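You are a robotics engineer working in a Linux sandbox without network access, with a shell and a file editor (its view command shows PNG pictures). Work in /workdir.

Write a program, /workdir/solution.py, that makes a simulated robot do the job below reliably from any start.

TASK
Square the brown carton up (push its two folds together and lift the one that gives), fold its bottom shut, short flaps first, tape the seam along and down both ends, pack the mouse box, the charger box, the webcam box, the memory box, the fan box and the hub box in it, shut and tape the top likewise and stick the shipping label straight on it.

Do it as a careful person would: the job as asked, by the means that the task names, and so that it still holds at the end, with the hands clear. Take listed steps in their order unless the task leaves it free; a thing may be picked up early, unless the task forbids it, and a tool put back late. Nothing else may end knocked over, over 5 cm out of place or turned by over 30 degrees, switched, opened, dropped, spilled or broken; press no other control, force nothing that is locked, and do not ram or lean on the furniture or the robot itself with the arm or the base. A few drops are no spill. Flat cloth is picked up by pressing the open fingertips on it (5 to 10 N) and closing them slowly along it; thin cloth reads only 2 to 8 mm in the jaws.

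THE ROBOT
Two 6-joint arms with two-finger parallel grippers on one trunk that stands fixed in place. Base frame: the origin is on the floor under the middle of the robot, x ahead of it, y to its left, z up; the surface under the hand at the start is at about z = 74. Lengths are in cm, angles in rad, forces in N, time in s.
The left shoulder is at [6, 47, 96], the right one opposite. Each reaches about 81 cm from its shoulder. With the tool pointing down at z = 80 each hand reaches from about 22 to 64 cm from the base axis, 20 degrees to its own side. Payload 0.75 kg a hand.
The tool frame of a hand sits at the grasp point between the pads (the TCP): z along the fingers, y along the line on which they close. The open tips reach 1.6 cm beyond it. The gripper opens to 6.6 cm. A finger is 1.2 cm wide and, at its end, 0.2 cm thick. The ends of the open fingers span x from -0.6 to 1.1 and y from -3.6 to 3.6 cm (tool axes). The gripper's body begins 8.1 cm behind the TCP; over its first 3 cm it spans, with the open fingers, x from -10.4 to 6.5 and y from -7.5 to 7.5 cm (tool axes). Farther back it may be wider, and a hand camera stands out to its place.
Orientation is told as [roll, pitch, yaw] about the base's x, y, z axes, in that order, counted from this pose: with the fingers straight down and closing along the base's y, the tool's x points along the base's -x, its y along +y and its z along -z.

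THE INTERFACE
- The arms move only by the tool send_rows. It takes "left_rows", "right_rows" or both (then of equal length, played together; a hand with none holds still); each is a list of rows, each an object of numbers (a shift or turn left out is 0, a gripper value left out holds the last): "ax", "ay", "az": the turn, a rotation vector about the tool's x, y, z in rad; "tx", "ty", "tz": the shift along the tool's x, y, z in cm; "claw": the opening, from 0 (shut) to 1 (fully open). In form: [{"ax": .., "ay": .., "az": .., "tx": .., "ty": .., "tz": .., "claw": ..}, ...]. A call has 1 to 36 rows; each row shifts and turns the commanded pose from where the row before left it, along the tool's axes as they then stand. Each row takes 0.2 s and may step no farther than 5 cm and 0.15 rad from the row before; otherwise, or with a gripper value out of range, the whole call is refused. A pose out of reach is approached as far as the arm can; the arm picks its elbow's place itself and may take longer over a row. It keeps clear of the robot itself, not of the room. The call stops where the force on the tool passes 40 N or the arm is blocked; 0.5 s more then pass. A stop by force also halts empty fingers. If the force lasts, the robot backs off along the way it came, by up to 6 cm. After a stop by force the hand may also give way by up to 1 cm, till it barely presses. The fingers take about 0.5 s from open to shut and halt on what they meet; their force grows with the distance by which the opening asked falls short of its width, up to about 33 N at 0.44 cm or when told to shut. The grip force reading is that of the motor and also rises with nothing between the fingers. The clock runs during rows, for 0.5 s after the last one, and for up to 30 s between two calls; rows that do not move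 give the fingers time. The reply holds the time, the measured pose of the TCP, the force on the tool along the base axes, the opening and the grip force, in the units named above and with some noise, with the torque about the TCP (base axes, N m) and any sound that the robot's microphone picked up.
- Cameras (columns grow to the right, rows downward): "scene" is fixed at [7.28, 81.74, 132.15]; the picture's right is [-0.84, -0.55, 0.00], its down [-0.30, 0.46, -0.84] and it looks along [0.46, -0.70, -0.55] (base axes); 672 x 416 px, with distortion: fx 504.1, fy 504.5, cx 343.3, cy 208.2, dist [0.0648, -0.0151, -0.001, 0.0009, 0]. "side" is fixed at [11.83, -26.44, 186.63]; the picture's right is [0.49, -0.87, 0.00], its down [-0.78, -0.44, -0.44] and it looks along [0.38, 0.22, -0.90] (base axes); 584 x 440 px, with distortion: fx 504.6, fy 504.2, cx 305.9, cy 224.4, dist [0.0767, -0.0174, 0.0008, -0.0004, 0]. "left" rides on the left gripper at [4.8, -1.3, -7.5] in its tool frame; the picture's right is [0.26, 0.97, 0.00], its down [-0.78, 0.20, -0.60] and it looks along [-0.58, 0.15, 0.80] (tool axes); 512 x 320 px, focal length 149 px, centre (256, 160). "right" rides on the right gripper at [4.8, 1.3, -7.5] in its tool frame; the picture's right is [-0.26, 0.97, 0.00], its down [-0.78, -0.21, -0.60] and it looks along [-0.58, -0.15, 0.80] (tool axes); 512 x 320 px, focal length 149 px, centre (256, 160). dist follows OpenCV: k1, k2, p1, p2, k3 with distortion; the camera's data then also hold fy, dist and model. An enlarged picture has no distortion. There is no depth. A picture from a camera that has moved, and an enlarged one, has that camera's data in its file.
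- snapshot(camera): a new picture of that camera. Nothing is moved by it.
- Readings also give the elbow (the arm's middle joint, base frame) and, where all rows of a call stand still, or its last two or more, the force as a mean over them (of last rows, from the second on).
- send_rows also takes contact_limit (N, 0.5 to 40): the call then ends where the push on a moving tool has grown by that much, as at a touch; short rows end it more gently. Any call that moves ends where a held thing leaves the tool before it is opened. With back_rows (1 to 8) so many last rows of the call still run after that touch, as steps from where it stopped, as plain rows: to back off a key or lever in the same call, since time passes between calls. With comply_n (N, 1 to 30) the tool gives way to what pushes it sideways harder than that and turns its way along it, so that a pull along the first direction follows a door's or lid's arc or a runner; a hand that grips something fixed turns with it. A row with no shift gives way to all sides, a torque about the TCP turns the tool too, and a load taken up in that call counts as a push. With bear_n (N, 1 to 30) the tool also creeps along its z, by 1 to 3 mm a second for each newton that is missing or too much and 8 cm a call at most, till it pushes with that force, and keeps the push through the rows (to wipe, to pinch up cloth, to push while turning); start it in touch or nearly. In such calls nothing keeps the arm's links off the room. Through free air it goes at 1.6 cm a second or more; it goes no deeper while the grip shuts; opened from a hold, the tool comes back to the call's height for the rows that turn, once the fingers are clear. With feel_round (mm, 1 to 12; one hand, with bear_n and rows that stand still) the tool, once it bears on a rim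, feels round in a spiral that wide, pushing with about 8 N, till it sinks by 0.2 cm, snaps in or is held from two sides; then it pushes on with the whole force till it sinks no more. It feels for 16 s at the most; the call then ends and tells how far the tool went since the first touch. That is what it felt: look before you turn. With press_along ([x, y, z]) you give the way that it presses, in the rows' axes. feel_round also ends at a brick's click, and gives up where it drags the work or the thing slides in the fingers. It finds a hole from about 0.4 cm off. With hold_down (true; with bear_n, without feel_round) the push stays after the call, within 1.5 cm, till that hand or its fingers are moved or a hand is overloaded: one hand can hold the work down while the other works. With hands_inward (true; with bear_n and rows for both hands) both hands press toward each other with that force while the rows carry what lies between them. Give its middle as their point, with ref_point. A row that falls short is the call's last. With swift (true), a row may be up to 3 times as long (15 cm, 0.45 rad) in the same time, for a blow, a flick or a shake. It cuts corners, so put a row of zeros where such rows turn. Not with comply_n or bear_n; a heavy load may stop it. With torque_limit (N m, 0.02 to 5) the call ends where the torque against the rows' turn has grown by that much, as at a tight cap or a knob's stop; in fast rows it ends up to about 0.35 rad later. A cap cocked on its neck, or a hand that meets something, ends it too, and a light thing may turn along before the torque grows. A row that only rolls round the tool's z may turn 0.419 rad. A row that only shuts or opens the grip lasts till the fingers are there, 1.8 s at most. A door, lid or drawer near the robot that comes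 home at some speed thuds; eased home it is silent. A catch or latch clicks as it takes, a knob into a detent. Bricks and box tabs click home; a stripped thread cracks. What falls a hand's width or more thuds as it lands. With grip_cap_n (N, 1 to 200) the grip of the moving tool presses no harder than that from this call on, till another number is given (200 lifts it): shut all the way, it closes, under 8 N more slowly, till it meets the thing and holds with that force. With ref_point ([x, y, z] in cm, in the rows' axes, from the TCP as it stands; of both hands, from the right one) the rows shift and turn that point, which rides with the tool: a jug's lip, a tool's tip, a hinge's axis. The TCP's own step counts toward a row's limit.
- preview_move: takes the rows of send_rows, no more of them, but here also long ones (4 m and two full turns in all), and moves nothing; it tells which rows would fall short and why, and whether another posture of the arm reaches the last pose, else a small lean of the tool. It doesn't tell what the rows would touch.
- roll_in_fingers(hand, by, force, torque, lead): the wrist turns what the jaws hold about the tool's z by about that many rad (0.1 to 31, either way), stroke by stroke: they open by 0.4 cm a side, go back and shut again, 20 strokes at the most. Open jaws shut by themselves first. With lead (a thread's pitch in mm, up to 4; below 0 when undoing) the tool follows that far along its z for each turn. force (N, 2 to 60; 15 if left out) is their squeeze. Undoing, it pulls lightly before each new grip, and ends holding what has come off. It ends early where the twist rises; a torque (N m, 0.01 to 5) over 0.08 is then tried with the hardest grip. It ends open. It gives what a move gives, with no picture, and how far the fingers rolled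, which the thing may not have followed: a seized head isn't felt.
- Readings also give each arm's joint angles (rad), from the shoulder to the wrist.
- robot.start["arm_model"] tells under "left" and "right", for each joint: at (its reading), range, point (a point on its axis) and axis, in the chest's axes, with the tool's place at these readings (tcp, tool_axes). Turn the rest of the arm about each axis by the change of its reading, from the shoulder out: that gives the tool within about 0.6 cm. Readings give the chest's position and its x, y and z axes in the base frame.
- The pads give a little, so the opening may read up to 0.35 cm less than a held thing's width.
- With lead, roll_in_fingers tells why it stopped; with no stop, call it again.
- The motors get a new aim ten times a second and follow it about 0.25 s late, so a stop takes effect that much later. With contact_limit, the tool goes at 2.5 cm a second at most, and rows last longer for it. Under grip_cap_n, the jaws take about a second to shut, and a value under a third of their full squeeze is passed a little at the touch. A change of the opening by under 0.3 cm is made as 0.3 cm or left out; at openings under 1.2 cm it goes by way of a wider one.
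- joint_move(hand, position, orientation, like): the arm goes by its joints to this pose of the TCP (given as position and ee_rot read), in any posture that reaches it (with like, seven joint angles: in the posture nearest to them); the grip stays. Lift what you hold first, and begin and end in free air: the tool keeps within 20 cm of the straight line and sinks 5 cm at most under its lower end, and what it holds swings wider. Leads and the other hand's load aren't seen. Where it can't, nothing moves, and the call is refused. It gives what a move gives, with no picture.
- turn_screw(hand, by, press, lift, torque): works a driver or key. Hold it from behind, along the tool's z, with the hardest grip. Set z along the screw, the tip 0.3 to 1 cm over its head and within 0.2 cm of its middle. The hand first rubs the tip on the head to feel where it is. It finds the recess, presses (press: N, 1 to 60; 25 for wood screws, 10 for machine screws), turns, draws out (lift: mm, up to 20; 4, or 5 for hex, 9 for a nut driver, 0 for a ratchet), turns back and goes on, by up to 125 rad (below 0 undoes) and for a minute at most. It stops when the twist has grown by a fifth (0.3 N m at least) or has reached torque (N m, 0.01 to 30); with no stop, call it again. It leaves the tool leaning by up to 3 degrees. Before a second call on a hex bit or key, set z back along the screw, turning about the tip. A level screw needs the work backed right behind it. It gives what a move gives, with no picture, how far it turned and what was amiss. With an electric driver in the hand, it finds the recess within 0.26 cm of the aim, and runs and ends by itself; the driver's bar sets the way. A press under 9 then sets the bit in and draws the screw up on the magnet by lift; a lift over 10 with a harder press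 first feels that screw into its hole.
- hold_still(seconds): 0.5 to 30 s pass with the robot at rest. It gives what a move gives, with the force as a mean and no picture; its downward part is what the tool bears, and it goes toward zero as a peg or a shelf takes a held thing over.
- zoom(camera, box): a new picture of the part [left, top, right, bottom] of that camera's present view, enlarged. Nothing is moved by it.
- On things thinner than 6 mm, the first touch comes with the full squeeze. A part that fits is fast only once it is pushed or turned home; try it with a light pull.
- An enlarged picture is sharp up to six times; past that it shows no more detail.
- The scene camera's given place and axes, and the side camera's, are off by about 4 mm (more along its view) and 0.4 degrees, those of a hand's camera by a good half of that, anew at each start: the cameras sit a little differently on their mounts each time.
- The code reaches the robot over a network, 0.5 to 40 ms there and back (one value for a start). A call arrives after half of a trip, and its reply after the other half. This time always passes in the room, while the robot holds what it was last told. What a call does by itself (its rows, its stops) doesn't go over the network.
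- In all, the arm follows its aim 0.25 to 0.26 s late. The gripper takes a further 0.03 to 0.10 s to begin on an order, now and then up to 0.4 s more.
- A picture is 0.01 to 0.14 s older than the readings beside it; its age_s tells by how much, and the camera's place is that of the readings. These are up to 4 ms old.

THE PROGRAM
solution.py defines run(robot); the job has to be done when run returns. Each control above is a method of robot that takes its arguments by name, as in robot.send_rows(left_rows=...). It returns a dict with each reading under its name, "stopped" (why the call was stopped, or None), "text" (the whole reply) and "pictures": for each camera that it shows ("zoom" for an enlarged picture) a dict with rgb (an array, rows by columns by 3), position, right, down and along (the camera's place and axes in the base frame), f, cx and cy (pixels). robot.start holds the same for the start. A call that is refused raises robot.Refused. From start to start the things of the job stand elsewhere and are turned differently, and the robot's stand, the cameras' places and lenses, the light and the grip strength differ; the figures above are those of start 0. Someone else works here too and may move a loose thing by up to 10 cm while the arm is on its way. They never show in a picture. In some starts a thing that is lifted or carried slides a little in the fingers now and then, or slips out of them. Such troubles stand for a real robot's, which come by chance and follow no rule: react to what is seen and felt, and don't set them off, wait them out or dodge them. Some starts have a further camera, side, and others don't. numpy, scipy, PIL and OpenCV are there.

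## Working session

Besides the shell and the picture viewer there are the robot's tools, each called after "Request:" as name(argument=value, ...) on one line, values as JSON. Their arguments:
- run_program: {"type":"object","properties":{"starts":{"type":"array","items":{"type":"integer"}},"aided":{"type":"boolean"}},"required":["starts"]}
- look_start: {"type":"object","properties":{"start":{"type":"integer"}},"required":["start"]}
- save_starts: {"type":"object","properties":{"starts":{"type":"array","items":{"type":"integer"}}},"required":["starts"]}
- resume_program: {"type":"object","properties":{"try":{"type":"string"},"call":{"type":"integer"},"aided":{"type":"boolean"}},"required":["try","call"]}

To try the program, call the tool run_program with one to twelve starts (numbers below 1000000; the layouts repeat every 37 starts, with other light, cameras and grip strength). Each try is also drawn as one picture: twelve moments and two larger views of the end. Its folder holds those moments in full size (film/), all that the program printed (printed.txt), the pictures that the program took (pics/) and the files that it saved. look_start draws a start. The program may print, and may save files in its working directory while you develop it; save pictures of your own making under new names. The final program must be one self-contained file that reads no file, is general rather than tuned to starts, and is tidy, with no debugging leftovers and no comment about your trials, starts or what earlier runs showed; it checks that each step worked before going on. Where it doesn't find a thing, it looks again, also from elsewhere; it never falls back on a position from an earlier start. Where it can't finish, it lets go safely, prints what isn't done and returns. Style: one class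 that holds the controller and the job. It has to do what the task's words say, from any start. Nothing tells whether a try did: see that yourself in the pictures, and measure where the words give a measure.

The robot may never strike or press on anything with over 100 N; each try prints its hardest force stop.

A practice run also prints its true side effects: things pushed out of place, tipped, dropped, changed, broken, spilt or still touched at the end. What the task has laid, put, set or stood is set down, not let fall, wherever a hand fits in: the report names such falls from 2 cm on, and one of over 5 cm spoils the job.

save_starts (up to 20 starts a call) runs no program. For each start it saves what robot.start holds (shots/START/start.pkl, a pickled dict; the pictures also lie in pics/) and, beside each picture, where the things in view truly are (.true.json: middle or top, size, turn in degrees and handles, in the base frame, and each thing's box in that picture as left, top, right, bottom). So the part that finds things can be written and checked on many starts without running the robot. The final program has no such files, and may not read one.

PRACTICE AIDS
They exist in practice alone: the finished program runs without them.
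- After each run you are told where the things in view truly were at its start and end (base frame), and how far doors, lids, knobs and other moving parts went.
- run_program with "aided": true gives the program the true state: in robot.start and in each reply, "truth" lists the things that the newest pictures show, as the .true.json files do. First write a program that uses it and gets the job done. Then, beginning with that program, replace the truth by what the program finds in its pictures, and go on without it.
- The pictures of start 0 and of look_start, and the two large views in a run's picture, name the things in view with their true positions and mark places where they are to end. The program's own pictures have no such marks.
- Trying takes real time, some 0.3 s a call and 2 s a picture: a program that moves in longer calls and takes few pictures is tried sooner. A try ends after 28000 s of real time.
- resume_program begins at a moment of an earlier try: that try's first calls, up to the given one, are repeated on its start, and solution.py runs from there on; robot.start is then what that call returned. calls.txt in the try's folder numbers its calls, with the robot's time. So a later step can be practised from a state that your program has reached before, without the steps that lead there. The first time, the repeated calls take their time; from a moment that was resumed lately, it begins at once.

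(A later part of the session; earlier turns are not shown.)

```bash
cd /workdir && cat p/c_see.py
```

```text
# ---------------------------------------------------------------- seeing

def view_of(camera, picture, joints, hidden):
    """A picture without distortion, with the solids that may hide things in it."""
    u, _, vt = np.linalg.svd(np.column_stack([picture['right'], picture['down'], picture['along']]))
    return SimpleNamespace(camera=camera, joints=joints, rgb=picture['rgb'], told=(vec(*picture['position']), u @ vt),
                           focal=picture['f'], middle=vec(picture['cx'], picture['cy']), hidden=hidden, pose=None,
                           size=vec(*picture['rgb'].shape[1::-1]), shades=np.log(picture['rgb'].astype('f4') + 30))


def camera_pose(view, error):
    """Where the camera truly stood, given the error of its arm or of its mount."""
    if view.joints is None:
        return view.told[0] + error[:3], turn(error[3:]) @ view.told[1]
    place, axes = compose(inverse(forward(view.camera, view.joints)[0]), view.told)
    return compose(forward(view.camera, view.joints, error)[0], (place + error[12:15], turn(error[15:]) @ axes))


def project(view, points):
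    local = (points - view.pose[0]) @ view.pose[1]
    return local[..., :2] / np.maximum(local[..., 2:], 1e-3) * view.focal + view.middle


def within(view, pixels):
    return ((pixels > 1) & (pixels < view.size - 2)).all(-1)


def sample(image, pixels, outside=0):
    flat = pixels.reshape(-1, pixels.shape[-2], 2).clip(-999, 9999).astype('f4')
    values = cv2.remap(image, flat, None, cv2.INTER_LINEAR, borderValue=outside)
    return values.reshape(pixels.shape[:-1] + image.shape[2:])


def shadow(view, solids):
    """The pixels that the solids cover."""
    mask = np.zeros(view.rgb.shape[:2], 'u1')
    for ends in corners(solids):
        points = np.linspace(*ends[BOX_EDGES.T], 12).reshape(-1, 3)
        points = points[(points - view.pose[0]) @ view.pose[1][:, 2] > 1]
        if len(points) > 2:
            cv2.fillConvexPoly(mask, cv2.convexHull(project(view, points).astype('i4')), 1)
    return mask > 0


def between(values, low, high, soft):
    return np.clip(np.minimum(values - low, high - values) / soft + .5, 0, 1)


# Ranges of hue, saturation and brightness, in a picture that is balanced so that the table looks like WOOD.
WOOD = vec(.5, .41, .325)
ANY_HUE = -99, 299
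COLOURS = {'hub': [(ANY_HUE, (-1, .5), (-1, .29)), (ANY_HUE, (-1, .17), (0, 9))], 'white': [(ANY_HUE, (-1, .19), (.42, 9))],
           'fan': [((-30, 14), (.3, 2), (.2, 9))], 'memory': [((80, 175), (.16, 2), (.1, 9))],
           'webcam': [((40, 70), (.5, 2), (.3, 9))], 'mouse': [((190, 255), (.2, 2), (.15, 9))],
           'card': [((32, 62), (.22, .62), (.2, 9))], 'gun': [((-30, 14), (.35, 2), (.2, 9)), ((10, 44), (.56, 2), (.2, 9))]}
COLOUR_OF = {'charger': 'white', 'feeder': 'white', 'label': 'white', 'lying': 'card', 'tube': 'card', 'crate': 'card'}


def balanced(view):
    """The picture's hue, saturation and brightness."""
    hsv = cv2.cvtColor(cv2.GaussianBlur(view.rgb.astype('f4'), (0, 0), 1.2) * (WOOD / view.wood).astype('f4'), cv2.COLOR_RGB2HSV)
    return wrap(hsv[..., 0] - 90, 360) + 90, hsv[..., 1], hsv[..., 2]


def evidence(view, kind, others):
    """For each pixel: from -1 to 1, whether it has this kind of thing's colour, and whether it is in sight."""
    channels = balanced(view)
    like = np.max([np.prod([between(c, *r, soft) for c, r, soft in zip(channels, ranges, (4, .1, .1))], 0)
                   for ranges in COLOURS[COLOUR_OF.get(kind, kind)]], 0)
    sight = ~shadow(view, view.hidden)
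    return np.dstack([np.where(shadow(view, others), -.5, 2 * like - 1) * sight, sight]).astype('f4')


def grid(middle, half_x, half_y, step):
    x, y = (np.arange(-(half // step), half // step + 1) * step for half in (half_x, half_y))
    return middle + np.dstack(np.meshgrid(x, y)) @ np.eye(3)[:2]


def spots(item, views, images, half_x, half_y, count=5):
    """The places round the thing's own where there is a patch of its colour and size."""
    painted = placed(shape(item.kind, item.angles)[2], item.pose)
    ends = corners(painted).reshape(-1, 3)
    middle, size = ends.mean(0), np.sqrt(np.ptp(ends[:, :2], axis=0).prod()) / 2.5
    points = grid(middle, half_x + size, half_y + size, 1.)
    colour, sight = np.sum([sample(image, project(view, points)) for view, image in zip(views, images)], 0).transpose(2, 0, 1)
    colour = (colour - .3) / (sight + .3)
    patch = cv2.morphologyEx(colour, cv2.MORPH_TOPHAT, np.ones((int(2.2 * size) * 2 + 1,) * 2, 'u1'))
    patch = cv2.GaussianBlur(patch, (0, 0), size * .7)
    peaks = np.flatnonzero((patch == cv2.dilate(patch, np.ones((7, 7), 'u1'))) & (patch > .4 * patch.max()))
    return item.pose[0] - middle + points.reshape(-1, 3)[peaks[np.argsort(-patch.flat[peaks])[:count]]]


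def search(item, views, images, radius, turns):
    """The thing, shifted and turned on the level to where its outline best fits its colour."""
    _, edges, painted = shape(item.kind, item.angles)
    edges = edges[::max(1, len(edges) // 120)]
    shifts = grid(0 * UP, radius, radius, max(.5, radius / 8)).reshape(-1, 3)
    score, seen = np.zeros((2, len(turns), len(shifts)))
    for view, image in zip(views, images):
        for i, angle in enumerate(turns):
            pose = item.pose[0], turn(UP * angle) @ item.pose[1]
            ends = edges @ pose[1].T + pose[0]
            aside = max(.55, radius / 8) * unit(np.cross(ends[:, 1] - ends[:, 0], ends[:, 0] - view.pose[0]))
            points = np.vstack([ends.mean(1) + aside, ends.mean(1) - aside])
            inside = crossed(view.pose[0], points, placed(painted, pose), 9)
            rim = np.tile(inside[:len(ends)] != inside[len(ends):], 2)
            if rim.any():
                values = sample(image, project(view, points[rim] + shifts[:, None]))
                score[i] += values[..., 0] @ (2. * inside[rim] - 1) / rim.sum()
                seen[i] += values[..., 1].mean(1)
    score /= seen + .3
    i, j = np.unravel_index(score.argmax(), score.shape)
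    return thing(item.kind, item.pose[0] + shifts[j], 0, item.angles, turn(UP * turns[i]) @ item.pose[1]), score[i, j]


def world_edges(item):
    return shape(item.kind, item.angles)[1] @ item.pose[1].T + item.pose[0]


def edge_marks(view, ends, solids, reach):
    """Across each edge that is in sight: where, in cm from it, the picture has edges, and how clear they are."""
    eye = view.pose[0]
    probes = np.linspace(ends[:, 0], ends[:, 1], 7, axis=1)[:, 1:-1]
    pixels = project(view, probes)
    scale = view.focal / np.maximum((ends.mean(1) - eye) @ view.pose[1][:, 2], 1)
    along = (pixels[:, -1] - pixels[:, 0])
    index = np.flatnonzero(within(view, pixels).all(1) & (norm(along) > np.maximum(2.5, .3 * scale)))
    points = probes[index, ::2].reshape(-1, 3)
    covered = crossed(eye, points, grown(solids, -np.minimum(.04, solids[:, 1] / 2)), 1 - .1 / norm(points - eye))
    index = index[~(covered | crossed(eye, points, view.hidden)).reshape(-1, 3).any(1)]
    if not len(index):
        return None
    normal, scale = unit(along[index]) @ [[0, 1], [-1, 0]], scale[index]
    step = np.maximum(reach / 14, .6 / scale)
    offsets = np.arange(-16, 17) * step[:, None]
    grid = pixels[index, :, None] + (normal * scale[:, None])[:, None, None] * offsets[:, None, :, None]
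    profile = sample(view.shades, grid.clip(0, view.size - 1)).mean(1)
    contrast = norm(profile[:, 2:] - profile[:, :-2])
    before, peak, after = contrast[:, :-2], contrast[:, 1:-1], contrast[:, 2:]
    fine = .5 * (after - before) / np.maximum(2 * peak - before - after, 1e-6)
    clear = ((peak > before) & (peak >= after)) * peak ** 2 / (peak ** 2 + .07 ** 2)
    return SimpleNamespace(view=view, index=index, pixels=project(view, ends[index].mean(1)), normal=normal / scale[:, None],
                           offsets=offsets[:, 2:-2] + fine.clip(-.5, .5) * step[:, None], clear=clear,
                           noise=np.hypot(.07, .5 / scale))


def edge_shifts(marks, ends):
    return np.concatenate([((project(m.view, ends[m.index].mean(1)) - m.pixels) * m.normal).sum(1) for m in marks])


def fit(item, views, others, freedom, reaches=(1., .5)):
    """The thing, moved within its freedom till its edges lie on those of the pictures.

    Its quality is the share of the edges in sight that were found, its doubt the uncertainty that is left.
    """
    free = np.flatnonzero(freedom)
    basis = np.diag(freedom)[free]
    moved, best = np.zeros(len(free)), item
    for reach in reaches:
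        ends, solids = world_edges(best), np.vstack([solids_of(best), others])
        marks = [m for m in (edge_marks(view, ends, solids, reach) for view in views) if m]
        if not marks:
            return SimpleNamespace(**{**vars(item), 'quality': 0., 'doubt': freedom + 9, 'marks': []})
        slopes = np.column_stack([edge_shifts(marks, world_edges(nudged(item, moved @ basis + 1e-3 * b))) / 1e-3 for b in basis])
        offsets, clear, noise = (np.concatenate([getattr(m, key) for m in marks]) for key in ('offsets', 'clear', 'noise'))
        step = np.zeros(len(free))
        for width in np.r_[np.geomspace(reach / 2.5, .04, 8), .04, .04]:
            spread = np.hypot(width, noise)
            chance = clear * np.exp(-.5 * ((offsets - (slopes @ step)[:, None]) / spread[:, None]) ** 2)
            total = chance.sum(1)
            target, weight = (chance * offsets).sum(1) / (total + 1e-9), total / (total + .15) / spread ** 2
            normal = slopes.T @ (slopes * weight[:, None]) + np.eye(len(free))
            step = np.linalg.solve(normal, slopes.T @ (weight * target) - moved)
        moved += step
        best = nudged(item, moved @ basis)
    best.quality = np.average(np.minimum(total / .6, 1), weights=1 / noise)
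    best.doubt = np.zeros(len(freedom))
    best.doubt[free] = freedom[free] * np.sqrt(np.diag(np.linalg.inv(normal)))
    best.marks = marks, target, weight
    return best


ON_TABLE = vec(2, 2, 0, 0, 0, .3)
ALL_ROUND = np.radians(np.arange(-180, 180, 12))
HALF_ROUND = np.radians(np.arange(-90, 90, 12))


def best_match(item, views, others, freedom, turns, half=None):
    """The thing as the pictures show it, near its own place or, with a half size, in a field round that."""
    images = [evidence(view, item.kind, others) for view in views]
    radius = 2.5 if item.kind in BOXES else 4
    places = [item.pose[0]] if half is None else spots(item, views, images, *half)
    found = []
    for place in places:
        guess = thing(item.kind, place, 0, item.angles, item.pose[1])
        near = [i for i, view in enumerate(views) if within(view, project(view, place))] or [0]
        some = [views[i] for i in near], [images[i] for i in near]
        if half is not None:
            guess = search(guess, *some, 2 * radius, turns)[0]
        guess, colour = search(guess, *some, radius, turns if half is None else np.radians(np.arange(-12, 13, 4)))
        found.append(fit(guess, views, others, freedom))
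        found[-1].colour = colour
    return max(found, key=lambda match: match.quality + match.colour, default=None)


# ---------------------------------------------------------------- calibration

CALIBRATION_POSTURES = np.array([PARK, (-.18, .11, 2.12, 1.65, 1.09, 1.41), (1.04, .9, .57, -.32, 2.02, .35),
                                 (.92, -.7, 2.8, -1.78, .63, -.44), (1.11, .8, .62, -.9, 1.55, -2.23),
                                 (.08, .31, 1.61, .48, 1.46, -1.15), (1.38, .47, 1.72, 1.66, -1.16, 1.22)])
ARM_SPREAD = np.r_[np.radians([1, 1, 1, 4, 3, 4]), .5, .5, .2, np.radians([.4] * 3), [.2] * 3, np.radians([.23] * 3)]
MOUNT_SPREAD = np.r_[[.4] * 3, np.radians([.4] * 3)]
SLOPE = mix(UP, AHEAD, np.radians(30))
FEATURE_PLANES = ((vec(70, 35, TABLE) + 36 * SLOPE, -SLOPE, (70, 38), 9), (vec(75, 60, 76), -AHEAD, (120, 55), 7))


def features(view, corner, down, size, scale):
    """Features of the picture as it falls on a plane: their places on it, rays, descriptors and sizes."""
    plane = np.array([-ACROSS, down]) / scale
    pixels = project(view, corner + np.dstack(np.meshgrid(*(np.arange(n * scale) for n in size))) @ plane)
    image = sample(cv2.cvtColor(view.rgb, cv2.COLOR_RGB2GRAY), pixels)
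    sift = cv2.SIFT_create(1500, contrastThreshold=.02, enable_precise_upscale=True)
    mask = cv2.erode(within(view, pixels).astype('u1'), np.ones((9, 9), 'u1'))
    points = list({point.pt: point for point in sift.detect(image, mask)}.values())
    if len(points) < 6:
        return None
    for point in points:
        point.angle = 0
    points, descriptors = sift.compute(image, points)
    places = corner + np.array([point.pt for point in points]) @ plane
    return (places, unit((places - view.pose[0]) @ view.pose[1]),
            np.sqrt(descriptors / descriptors.sum(1, keepdims=True)), np.log([point.size for point in points]))


def matched_rays(views):
    """Rays of two views that meet the same feature: rows of both views' numbers and both rays."""
    rows = []
    for plane in FEATURE_PLANES:
        found = [(i, f) for i, f in enumerate(features(view, *plane) for view in views) if f]
        for (i, a), (j, b) in itertools.combinations(found, 2):
            cost = 2 - 2 * a[2] @ b[2].T
            cost[(norm(a[0][:, None] - b[0]) > 10) | (np.abs(a[3][:, None] - b[3]) > .5)] = 9
            partner, two = cost.argmin(1), np.partition(cost, 1, axis=1)[:, :2]
            good = (cost.argmin(0)[partner] == np.arange(len(cost))) & (two[:, 0] < .6 * np.minimum(two[:, 1], .5))
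            if good.sum() >= 6:
                rows.append(np.c_[np.tile([i, j], (good.sum(), 1)), a[1][good], b[1][partner[good]]])
    return np.vstack(rows) if rows else np.zeros((0, 8))


def ray_misses(views, rays):
    """The angle by which the rays of each pair pass each other."""
    eyes, axes = (np.array(part) for part in zip(*(view.pose for view in views)))
    i, j = rays[:, :2].astype(int).T
    first, second = np.einsum('nij,nj->ni', axes[i], rays[:, 2:5]), np.einsum('nij,nj->ni', axes[j], rays[:, 5:])
    a, b = np.cross(eyes[j] - eyes[i], first), np.cross(eyes[j] - eyes[i], second)
    return (a * second).sum(1) / (np.hypot(norm(a), norm(b)) + 1e-3)


def adjust(views, errors, rays, widths, fitted=()):
    """The errors of arms and mounts that make the rays meet and the edges of things on the table fit."""
    spread = {c: ARM_SPREAD if c in HANDS else MOUNT_SPREAD for c in errors}
    bounds = np.cumsum([len(s) for s in spread.values()])
    state = np.concatenate([errors[c] / spread[c] for c in errors] + [np.zeros(3 * len(fitted))])
    edge_weight = [item.marks[2] / 2 for item in fitted]

    def misses(state):
        *parts, moves = np.split(state, bounds)
        errors.update({c: part * spread[c] for c, part in zip(errors, parts)})
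        for view in views:
            view.pose = camera_pose(view, errors[view.camera])
        out = [ray_misses(views, rays)]
        for item, (x, y, yaw) in zip(fitted, moves.reshape(-1, 3)):
            ends = world_edges(nudged(item, np.r_[x, y, 0, 0, 0, yaw / 5, 0 * item.angles]))
            out.append(edge_shifts(item.marks[0], ends) - item.marks[1])
        return np.concatenate(out)

    for width in widths:
        miss = misses(state)
        slopes = np.column_stack([(misses(state + 1e-4 * e) - miss) / 1e-4 for e in np.eye(len(state))])
        step = 0 * state
        for _ in range(5):
            rest = (miss + slopes @ step)[:len(rays)]
            weight = np.concatenate([1 / (1 + (rest / width) ** 2) ** 2 / (2 * width) ** 2] + edge_weight)
            step = -np.linalg.solve(slopes.T @ (slopes * weight[:, None]) + np.eye(len(state)), slopes.T @ (weight * miss) + state)
        state = state + step
    return (np.abs(misses(state)[:len(rays)]) < .004).sum()
```

```bash
cd /workdir && cat p/d_poses.py p/e_arms.py
```

```text
# ---------------------------------------------------------------- where the hands go
# These poses are in the axes of the thing that is worked on. A side is 1 for the left hand and -1
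# for the right one. The angles of walls, flaps and the tape gun are in degrees here.

def at_fold(side, along, height, lean):
    """Open fingers at a fold of the flat carton, leaning away from it."""
    return fingertips(vec(along, 0, height), mix(-UP, side * AHEAD, lean), -side * AHEAD)


def under_wall(angle, radius=13., push=0.):
    """Open fingers behind the wall that rises from the flat carton."""
    along, _, height = radius * mix(AHEAD, UP, np.radians(angle))
    return at_fold(-1, HALF_LENGTH - push + along, CARD + height, min(1.1, .55 + .35 * np.radians(angle)))


def pinning(height, back=0.):
    """Shut fingers that hold the lying carton down by its lowest flap."""
    way = mix(ACROSS, AHEAD, .4)
    return fingertips(vec(-2, -12.1, height) - back * way, mix(-UP, way, .87), -UP)


def pinching(side, back=0.):
    """Fingers round the upper flap of the tube's left wall."""
    axes = axes_from(mix(-UP, side * AHEAD, .6), -side * AHEAD)
    return vec(-4 * side, 8.15 + .22 * back, 11.4) - back * axes[:, 2], axes


def beside_flap(hinge, out, angle, radius, proud):
    """A point off the outer face of a flap that has turned inward by the angle."""
    return hinge + radius * mix(UP, -out, np.radians(angle)) + proud * mix(out, UP, np.radians(angle))


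def at_short_corner(side, angle, radius=5., across=5.8):
    """Shut fingers behind a short flap, near the wall that the other hand holds."""
    out = -side * AHEAD
    point = beside_flap(vec(-10.9 * side, across, SHORT_HINGE), out, angle, radius, .45)
    return fingertips(point, .35 * ACROSS - UP - (.45 if angle < 126 else .2) * out, -ACROSS)


def at_short_middle(side, angle):
    """Shut fingers behind the middle of a short flap: the far one for the left hand."""
    point = beside_flap(vec(10.9 * side, -.5 * side, SHORT_HINGE), side * AHEAD, angle, 5.5, .5)
    return fingertips(point, mix(-UP, -side * ACROSS, .45), -side * ACROSS)


def leaning(side, point, lean=1.):
    """Shut fingers that lean out to their own side, flat face down."""
    return fingertips(point, mix(-UP, -side * ACROSS, lean), -AHEAD)


def behind_long_flap(side, angle, radius, down=0.):
    return leaning(side, beside_flap(vec(-2, 7.85 * side, LONG_HINGE - down), side * ACROSS, angle, radius, .33))


def inside_long_flap(side, angle):
    point = beside_flap(vec(0, 7.85 * side, LONG_HINGE), side * ACROSS, angle, 6, -.35)
    return leaning(side, point, .3 - .12 * np.radians(angle))


def at_long_edge(side, angle):
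    """A finger's face against the free edge of a long flap that is spread outward."""
    lean = np.interp(angle, (-90, -60, -30), (.8, .58, .4))
    edge = beside_flap(vec(-2, 8.15 * side, LONG_HINGE), side * ACROSS, angle, FLAP, 0)
    return leaning(side, edge + 3 * mix(-UP, -side * ACROSS, lean - .26), lean)


def clamping(side, point, roll, gap):
    """Open fingertips square on a long wall, beside the point."""
    axes = turn(ACROSS * (roll + .15)) @ axes_from(-side * ACROSS, -UP)
    return point + side * (HALF_WIDTH + CARD + gap + TIP) * ACROSS, axes


def shoving(gap):
    """Open fingertips low on the left wall."""
    return fingertips(vec(0, 8.6 + gap, -.6), -ACROSS - .36 * UP, -UP)


AT_HANDLE = vec(-4.8, -1.7, 0), DOWNWARD


def rolling(along, height, tilt):
    """The tape gun, hanging with its roller over the seam."""
    axes = turn(UP * .06 * max(0, tilt - 35) / 35) @ axes_from(-ACROSS, mix(-UP, AHEAD, np.radians(tilt)))
    return vec(along, 0, LID + height) - axes @ ROLLER, axes


def rearing(pull):
    """The tape gun as it is raised from its place, with its tip trailing on the table, and lifted off."""
    tip = ROLLER + vec(.65, 0, -2.9)
    poses = [(tip + share * pull - turn(1.05 * share * ACROSS) @ tip, turn(1.05 * share * ACROSS)) for share in np.linspace(0, 1, 6)]
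    return poses + [shifted(poses[-1], 9 * UP)]


def at_label(point, swing):
    """Fingers above and below the near end of a label."""
    axes = axes_from(mix(AHEAD, -UP, .6), -ACROSS) @ turn(ACROSS * swing)
    return point - TIP * axes[:, 2], axes


def gripping(size, flip, lift, shift, tilt=0., roll=0., skew=0.):
    """Fingers round a box, and their opening; None if they do not fit it so."""
    across = size[(flip + 1) % 2]
    need = across / np.cos(skew) + 1.3 * abs(np.tan(skew)) + 1.6 * abs(np.tan(roll))
    axes = turn(UP * (flip * SQUARE + skew)) @ turn(AHEAD * roll) @ turn(ACROSS * tilt) @ DOWNWARD
    opening = min(FULL_OPENING, need + 1.8)
    height = max(lift, .35 + .6 * abs(axes[2, 0]) + opening / 2 * abs(axes[2, 1]), size[2] - 2.2)
    if need > 6.15 or height + across / 2 * abs(axes[2, 1]) > size[2] - .6:
        return None
    tip = (height - size[2] / 2) * UP - shift * mix(AHEAD, ACROSS, flip * SQUARE)
    return (tip - TIP * axes[:, 2], axes), opening


def awkwardness(lean):
    return np.abs(lean) @ (1, 3, 2)


LEANS = sorted(np.radians(list(itertools.product((0, -12, 12, -24, 24, -35, 35, -45, 45, -52, 52), (0, -8, 8, -15, 15),
                                                 (0, -12, 12, -24, 24)))), key=awkwardness)

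# How each box is packed, in this order: where the middle of its bottom comes to lie, the way of its
# long side, the way that it leans in the hand and by how many degrees, and where it is held (height
# and shift). The low boxes lie at the ends, under the short flaps.
PACKING = {name: SimpleNamespace(place=vec(*place), way=way, out=out, lean=np.radians(lean), lift=lift, shift=shift, aside=aside)
           for name, place, way, out, lean, lift, shift, aside in (
               ('hub', (6.2, 3.3, 0), ACROSS, AHEAD, 25, 1.1, -2.2, 0),
               ('fan', (7.15, -4, 0), ACROSS, AHEAD, 25, 1.1, 1.3, 0),
               ('memory', (-6.5, -1.5, 0), ACROSS, -AHEAD, 25, .8, 0, 0),
               ('webcam', (0, 5.5, 0), -AHEAD, ACROSS, 15, 3.2, 1.8, -1.2),
               ('mouse', (0, -3.05, -.2), ACROSS, AHEAD, 0, 1.6, 0, 1.4),
               ('charger', (0, -2.5, 3.6), ACROSS, AHEAD, 0, 1.2, 0, 0))}
FLOOR = -4.4


def packed(name):
    """The pose in the carton at which a box is let go: on its inner edge, if it leans."""
    plan, size = PACKING[name], BOXES[name]
    lean = turn(np.cross(plan.out, UP) * plan.lean)
    edge = plan.place + FLOOR * UP - size[1] / 2 * plan.out
    return edge + lean @ (size[1] * plan.out + size[2] * UP) / 2, lean @ turn(UP * heading(plan.way))

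# ---------------------------------------------------------------- the robot at work

FIELDS = {'carton': ((40, 8), (22, 25)), 'gun': ((44, -32), (20, 28)), 'feeder': ((52, -46), (26, 24)),
          **{name: ((50, 22), (28, 46)) for name in ('mouse', 'webcam', 'memory', 'fan', 'charger', 'hub')}}
TABLE_TOP = np.array([block((10, -90, 70), (110, 90, TABLE))])
BACKDROP = np.array([block((72, -90, TABLE), (110, 90, 130))])
NOTHING = np.zeros((0, 5, 3))
PACKING_PLACE = vec(37.5, 6, 0)
CARRYING_HEIGHT = 93.


def finger_points(opening):
    return np.array([(x * (.6 + .29 * back), side * (opening / 2 + outer * (.25 + .27 * back)), TIP - back)
                     for back in (0, 1.2, 2.5, 4, 5.5, 7.1) for x in (-1, 0, 1) for side in (-1, 1) for outer in (0, 1)])


BODY_POINTS = lattice(HAND_BODY, 3.8)


def hand_points(pose, opening):
    return pose[0] + np.vstack([finger_points(opening), BODY_POINTS]) @ pose[1].T


def gap_between(points, solids):
    return distances(points, solids).min(initial=99)


def steps_needed(start, end, speed):
    turned = norm(turn_of(end[1] @ start[1].T))
    return int(max(norm(end[0] - start[0]) / (.2 * speed), turned / min(.12, .012 * speed))) + 1


def straight(start, end, count):
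    """Poses in even steps after the start, up to the end."""
    spin = turn_of(end[1] @ start[1].T)
    return [(start[0] + share * (end[0] - start[0]), turn(share * spin) @ start[1]) for share in np.arange(1, count + 1) / count]


def filled(poses):
    return poses[:1] + [pose for start, end in zip(poses, poses[1:]) for pose in straight(start, end, steps_needed(start, end, 15))]


def lifted(pose, height):
    return at_height(pose[0], height), pose[1]


class Packer:
    """Keeps what is known of the arms, the cameras and the things, and does the job step by step."""

    def __init__(self, robot):
        self.robot, self.reading, self.cameras = robot, robot.start, robot.start['pictures']
        self.error = {camera: np.zeros(len(NO_ERROR) if camera in HANDS else 6) for camera in self.cameras}
        self.mount = {camera: view_of(camera, picture, None, None).told for camera, picture in self.cameras.items()}
        self.arm = {hand: SimpleNamespace(held=None, grasp=None, load=0., way=np.zeros(6)) for hand in HANDS}
        for hand in HANDS:
            self.mount[hand] = compose(inverse(forward(hand, self.joints(hand))[0]), self.mount[hand])
            self.take_over(hand)
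        self.things, self.wood, self.inside = {}, {}, []
        self.gun_way = self.flat_place = self.stand_place = self.tape_place = None

    # ------------------------------------------------------------ moving

    def joints(self, hand):
        return np.delete(self.reading[hand + '_joint angles'], 2) * MIRROR[hand]

    def width(self, hand):
        return self.reading[hand + '_width']

    def tool(self, hand, joints):
        return forward(hand, joints, self.error[hand])[0]

    def at(self, hand):
        return self.tool(hand, self.joints(hand))

    def aim(self, hand):
        return self.tool(hand, self.arm[hand].wish)

    def lag(self, hand):
        """How far the tool is kept from its aim."""
        return self.at(hand)[0] - self.aim(hand)[0]

    def take_over(self, hand):
        """Goes on from where the arm is."""
        arm = self.arm[hand]
        arm.wish, arm.bias, arm.synced = self.joints(hand), np.zeros(6), False
        arm.command = forward(hand, arm.wish)[0]

    def sync(self, hand):
        """In free air, makes the robot's commanded pose the one that is kept here."""
        arm = self.arm[hand]
        place, axes = arm.command
        try:
            self.reading = self.robot.joint_move(hand=hand, position=place.tolist(), like=list(self.reading[hand + '_joint angles']),
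                                                 orientation=Rotation.from_matrix(axes @ DOWNWARD).as_euler('xyz').tolist())
        except self.robot.Refused:
            return
        arm.synced = not self.reading['stopped']

    def row(self, hand, joints):
        """The row that brings the arm to these joint angles, for all its sag and friction."""
        arm = self.arm[hand]
        sag, friction = sag_and_friction(hand, joints, arm.load)
        arm.way = np.clip(arm.way + 4 * (joints - arm.wish) / friction, -1, 1)
        arm.bias, arm.wish = arm.bias * np.exp(-1.5 * np.abs(joints - arm.wish).max()), joints
        shift, axes = compose(inverse(arm.command), forward(hand, joints - sag + arm.way * friction + arm.bias)[0])
        spin = turn_of(axes)
        share = 1 / max(1, norm(shift) / 4.95, norm(spin) / .148)
        arm.command = compose(arm.command, (share * shift, turn(share * spin)))
        return dict(zip(('tx', 'ty', 'tz', 'ax', 'ay', 'az'), (share * np.r_[shift, spin]).tolist()))

    def play(self, paths, opening=None):
        """Sends the arms along equally long lists of joint angles."""
        for start in range(0, max(map(len, paths.values())), 36):
            rows = {hand + '_rows': [self.row(hand, joints) for joints in path[start:start + 36]] for hand, path in paths.items()}
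            for hand_rows in rows.values() if opening is not None else ():
                hand_rows[0]['claw'] = float(np.clip(opening / FULL_OPENING, 0, 1))
            self.reading = self.robot.send_rows(**rows)
            for hand, arm in self.arm.items():
                if arm.held:
                    self.things[arm.held].pose = compose(self.at(hand), arm.grasp)
            if self.reading['stopped'] or 'out of reach' in self.reading['text']:
                for hand in paths:
                    self.take_over(hand)
                raise RuntimeError(f"the arm stopped short ({self.reading['stopped'] or 'out of reach'})")

    def wait(self, seconds):
        self.reading = self.robot.hold_still(seconds=seconds)

    def grip(self, hand, opening):
        self.play({hand: [self.arm[hand].wish] * 4}, opening)

    def hold(self, hand, name, load=0.):
        arm = self.arm[hand]
        arm.held, arm.grasp, arm.load = name, compose(inverse(self.at(hand)), self.things[name].pose), load

    def release(self, hand, opening):
        self.arm[hand].held, self.arm[hand].load = None, 0.
        self.grip(hand, opening)

    def holding(self, hand, pose):
        """The tool pose that gives the held thing this pose."""
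        return compose(pose, inverse(self.arm[hand].grasp))

    def settle(self, *hands, within=.2):
        """In free air, trims the command till the tools are at their aims."""
        for _ in range(3):
            astray = [hand for hand in hands if norm(self.lag(hand)) > within
                      or norm(turn_of(self.at(hand)[1].T @ self.aim(hand)[1])) > .015]
            if not astray:
                return
            for hand in astray:
                arm = self.arm[hand]
                miss = arm.wish - self.joints(hand)
                miss *= np.abs(miss) > .0012
                arm.bias, arm.way = arm.bias + miss.clip(-.03, .03), np.where(miss, np.sign(miss), arm.way)
            self.play({hand: [self.arm[hand].wish] * 2 for hand in astray})

    def track(self, hand, poses, joints):
        """The joint angles for a run of close poses; None if the arm cannot follow it."""
        path = [joints]
        for pose in poses:
            path.append(backward(hand, pose, self.error[hand], path[-1]))
            if path[-1] is None or np.abs(path[-1] - path[-2]).max() > .9:
                return None
        return path[1:]

    def posture(self, hand, poses):
        """Joint angles at the first pose from which the arm can go through them all; None if there are none."""
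        first = backward(hand, poses[0], self.error[hand], margin=-9)
        if first is None:
            return None
        flipped = np.r_[first[:3], wrap(first[3] + np.pi), -first[4], wrap(first[5] + np.pi)]
        run = filled(poses)
        paths = (self.track(hand, run, joints) for joints in (first, flipped))
        return next((path[0] for path in paths if path), None)

    def move(self, goals, speed=15., frame=(np.zeros(3), np.eye(3))):
        """Takes the tools through their lists of poses, in straight lines and in step."""
        runs = {hand: [self.aim(hand)] for hand in goals}
        for poses in zip(*goals.values()):
            ends = dict(zip(goals, (compose(frame, pose) for pose in poses)))
            count = max(steps_needed(runs[hand][-1], ends[hand], speed) for hand in goals)
            for hand in goals:
                runs[hand] += straight(runs[hand][-1], ends[hand], count)
        paths = {hand: self.track(hand, run[1:], self.arm[hand].wish) for hand, run in runs.items()}
        if None in paths.values():
            raise RuntimeError('a pose is out of reach')
        self.play(paths)

    def solids(self, *without):
        return np.vstack([NOTHING] + [solids_of(item) for name, item in self.things.items() if name not in without])

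    def arm_solids(self, hand):
        return arm_solids(hand, self.joints(hand), self.error[hand], self.width(hand))

    def obstacles(self, hand):
        other = RIGHT if hand == LEFT else LEFT
        return np.vstack([TABLE_TOP, BACKDROP, PLATFORM, self.arm_solids(other), self.solids(self.arm[hand].held)])

    def joint_line(self, hand, start, end):
        """Joint angles in even steps that fit in rows."""
        count = int(np.abs(end - start).max() / .125) + 1
        while True:
            path = list(np.linspace(start, end, count + 1))
            poses = [self.tool(hand, joints) for joints in path]
            worst = max(max(norm(a[0] - b[0]) / 4.2, norm(turn_of(a[1].T @ b[1])) / .125) for a, b in zip(poses, poses[1:]))
            if worst <= 1:
                return path[1:]
            count = int(count * worst) + 1

    def route(self, hand, goal):
        """Joint angles that lead to the goal, clear of all that is known."""
        arm, obstacles = self.arm[hand], self.obstacles(hand)
        carried = [lattice(placed(shape(self.things[arm.held].kind, ())[0], arm.grasp), 3)] if arm.held else []
        local = np.vstack([finger_points(self.width(hand)), BODY_POINTS] + carried)

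        def gaps(joints):
            (place, axes), elbow, wrist, _ = forward(hand, joints, self.error[hand])
            return np.minimum(distances(place + local @ axes.T, obstacles).min(1),
                              distances(np.linspace(elbow, wrist, 7), obstacles).min(1) - 5)

        def above(joints):
            pose = self.tool(hand, joints)
            inward = unit(at_height(SHOULDER[hand] - pose[0], 0))
            ways = 6 * UP, 14 * UP + 4 * inward, 24 * UP + 10 * inward, 8 * UP - 8 * pose[1][:, 2]
            found = (backward(hand, shifted(pose, way), self.error[hand], joints) for way in ways)
            return [()] + [(tuple(joints),) for joints in found if joints is not None]

        @functools.lru_cache(None)
        def leg(start, end, margin):
            path = self.joint_line(hand, vec(*start), vec(*end))
            return path if all((gaps(joints) >= np.minimum(margin, least)).all() for joints in path) else None

        least = np.minimum(gaps(arm.wish), gaps(goal)) - .3
        middle, dice = (arm.wish + goal) / 2, np.random.default_rng(0)
        vias = [PARK * MIRROR[hand]] + [np.clip(middle - vec(0, .4, 0, 0, 0, 0) + dice.normal(0, .4, 6), LOWEST + .1, HIGHEST - .1)
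                                        for _ in range(12)]
        routes = [(tuple(arm.wish), *out, *via, *back, tuple(goal)) for out, via, back in
                  itertools.product(above(arm.wish), [()] + [(tuple(via),) for via in vias], above(goal))]
        routes.sort(key=lambda stops: norm(np.diff(stops, axis=0) * (2, 2, 2, 1, 1, .5)).sum())
        for margin, stops in itertools.product((3, 1.3), routes):
            if all(leg(*ends, margin) for ends in zip(stops, stops[1:])):
                return [joints for ends in zip(stops, stops[1:]) for joints in leg(*ends, margin)]
        raise RuntimeError('the arm finds no free way')

    def travel(self, hand, goal, opening=None):
        if np.abs(goal - self.arm[hand].wish).max() > 1e-3 or opening is not None:
            self.play({hand: self.route(hand, goal) + [goal]}, opening)
        if not self.arm[hand].synced:
            self.sync(hand)

    def approach(self, hand, poses, frame=(np.zeros(3), np.eye(3)), opening=None):
        """Travels to the first pose, in a posture from which the others can be followed."""
        goal = self.posture(hand, [compose(frame, pose) for pose in poses])
        if goal is None:
            raise RuntimeError('a pose is out of reach')
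        self.travel(hand, goal, opening)

    def park(self, *hands):
        for hand in hands:
            self.travel(hand, PARK * MIRROR[hand])
```

```bash
cd /workdir && cat p/f_look.py
```

```text
    # ------------------------------------------------------------ looking

    def picture(self, camera, box):
        joints = self.joints(camera) if camera in HANDS else None
        hidden = np.vstack([PLATFORM] + [grown(self.arm_solids(hand), .3) for hand in HANDS])
        view = view_of(camera, self.robot.zoom(camera=camera, box=box)['pictures']['zoom'], joints, hidden)
        view.pose, view.wood = camera_pose(view, self.error[camera]), self.wood.get(camera)
        return view

    def look(self, point, radius, hands=()):
        """Enlarged pictures of what is round the point, from the fixed cameras and from these hands."""
        views = []
        for camera, picture in self.cameras.items():
            if camera in hands or camera not in HANDS:
                eye, axes = compose(self.at(camera), self.mount[camera]) if camera in HANDS else self.mount[camera]
                local, size = (point - eye) @ axes, vec(*picture['rgb'].shape[1::-1])
                scale = picture['f'] / max(local[2], 1)
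                middle, half = local[:2] * scale + (picture['cx'], picture['cy']), radius * scale * vec(1.3, 1)
                low, high = np.clip([middle - half, middle + half], 0, size)
                if local[2] > 1 and (high - low).min() > 12:
                    views.append(self.picture(camera, np.r_[low, high].astype(int).tolist()))
        return views

    def look_around(self):
        """Pictures of the whole table, from the fixed cameras and from many postures of the free hands."""
        free = [hand for hand in HANDS if not self.arm[hand].held]
        self.park(*free)
        views = [view for point in ((48, 38, 76), (62, 3, 82), (48, -36, 76)) for view in self.look(vec(*point), 24)]
        for hand in free:
            for joints in CALIBRATION_POSTURES * MIRROR[hand]:
                if gap_between(hand_points(self.tool(hand, joints), FULL_OPENING), self.solids()) > 4:
                    self.travel(hand, joints)
                    self.wait(.5)
                    views.append(self.picture(hand, [76, 0, 436, 225]))
            self.park(hand)
        return views

    def spot(self, name, item, views, half=None, loose=()):
        """The thing as the views show it, near its place or in a field round that; None if they do not."""
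        axes = np.abs(item.pose[1].T)
        freedom = np.r_[axes @ ON_TABLE[:3], axes @ ON_TABLE[3:], [.1 * (i in loose) for i in range(len(item.angles))]]
        if half is None:
            turns = np.radians(np.arange(-16, 17, 4))
        else:
            turns = ALL_ROUND if name == 'gun' else HALF_ROUND
        match = best_match(item, views, self.solids(name), freedom, turns, half)
        return match if match and match.quality > .5 and match.quality + match.colour > 1.1 else None

    def find(self, name, hands=(), loose=()):
        """Looks where a thing is expected, then round about, then from many places."""
        item = self.things[name]
        ends = corners(solids_of(item)).reshape(-1, 3)
        middle, radius = ends.mean(0), norm(np.ptp(ends, axis=0)) * .45 + 3
        match = (self.spot(name, item, self.look(middle, radius, hands), None, loose)
                 or self.spot(name, item, self.look(middle, radius + 12, hands), (13, 13), loose)
                 or self.spot(name, item, self.look_around(), (35, 60), loose))
        if not match:
            raise RuntimeError(f'the {name} is not to be seen')
        self.things[name] = thing(match.kind, match.pose[0], 0, match.angles, match.pose[1])
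        for hand, arm in self.arm.items():
            if arm.held == name:
                self.hold(hand, name, arm.load)
        return self.things[name]

    def hover(self, name, runs, opening=None):
        """Brings the hands to the first of their poses at a thing, and makes sure that it is there."""
        for _ in range(4):
            before = self.things[name].pose
            for hand, poses in runs.items():
                self.approach(hand, poses, before, opening)
            after = self.find(name, list(runs)).pose
            if norm(after[0] - before[0]) < 2 and norm(turn_of(after[1] @ before[1].T)) < .2:
                return after
        raise RuntimeError(f'the {name} does not stay in place')

    def gauge(self, hand, freedom):
        """Looks how the held thing sits in the fingers."""
        arm = self.arm[hand]
        item = self.things[arm.held]
        radius = norm(np.ptp(corners(solids_of(item)).reshape(-1, 3), axis=0)) / 2 + 3
        match = fit(item, self.look(item.pose[0], radius, [hand]), self.solids(arm.held), freedom, (2., 1., .5))
        if match.quality > .5:
            item.pose = match.pose
            self.hold(hand, arm.held, arm.load)

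    def survey(self):
        """Calibrates arms and cameras against each other, and finds the things."""
        views = self.look_around()
        table = grid(vec(50, 0, TABLE), 17, 60, 2).reshape(-1, 3)
        for camera in self.cameras:
            colours = [sample(view.rgb, project(view, table)[None])[0][within(view, project(view, table))
                                                                      & ~crossed(view.pose[0], table, view.hidden)]
                       for view in views if view.camera == camera]
            self.wood[camera] = np.median(np.vstack(colours + [255 * WOOD]), 0)
        for view in views:
            view.wood = self.wood[view.camera]
        rays = matched_rays(views)
        if adjust(views, self.error, rays, (.08, .04, .02, .01, .005, .003)) < 100:
            raise RuntimeError('the cameras share too little to be calibrated')
        self.things = {}
        for name, (middle, half) in FIELDS.items():
            guess = thing(name, (*middle, TABLE + (BOXES[name][2] / 2 if name in BOXES else REST_HEIGHT.get(name, 0))))
            if name == 'carton':
                guess = thing('lying', guess.pose[0], -SQUARE, (np.radians(88), 0, 0, 0, 0))
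            match = self.spot(name, guess, views, half)
            if not match:
                raise RuntimeError(f'the {name} is not to be seen')
            self.things[name] = match
        for _ in range(2):
            adjust(views, self.error, rays, (.003, .002), list(self.things.values()))
            for name, item in self.things.items():
                self.things[name] = fit(item, views, self.solids(name), np.r_[ON_TABLE, 0 * item.angles], (.6, .4))
        self.things = {name: thing(item.kind, item.pose[0], 0, item.angles, item.pose[1]) for name, item in self.things.items()}
        self.lay_out_work()
```

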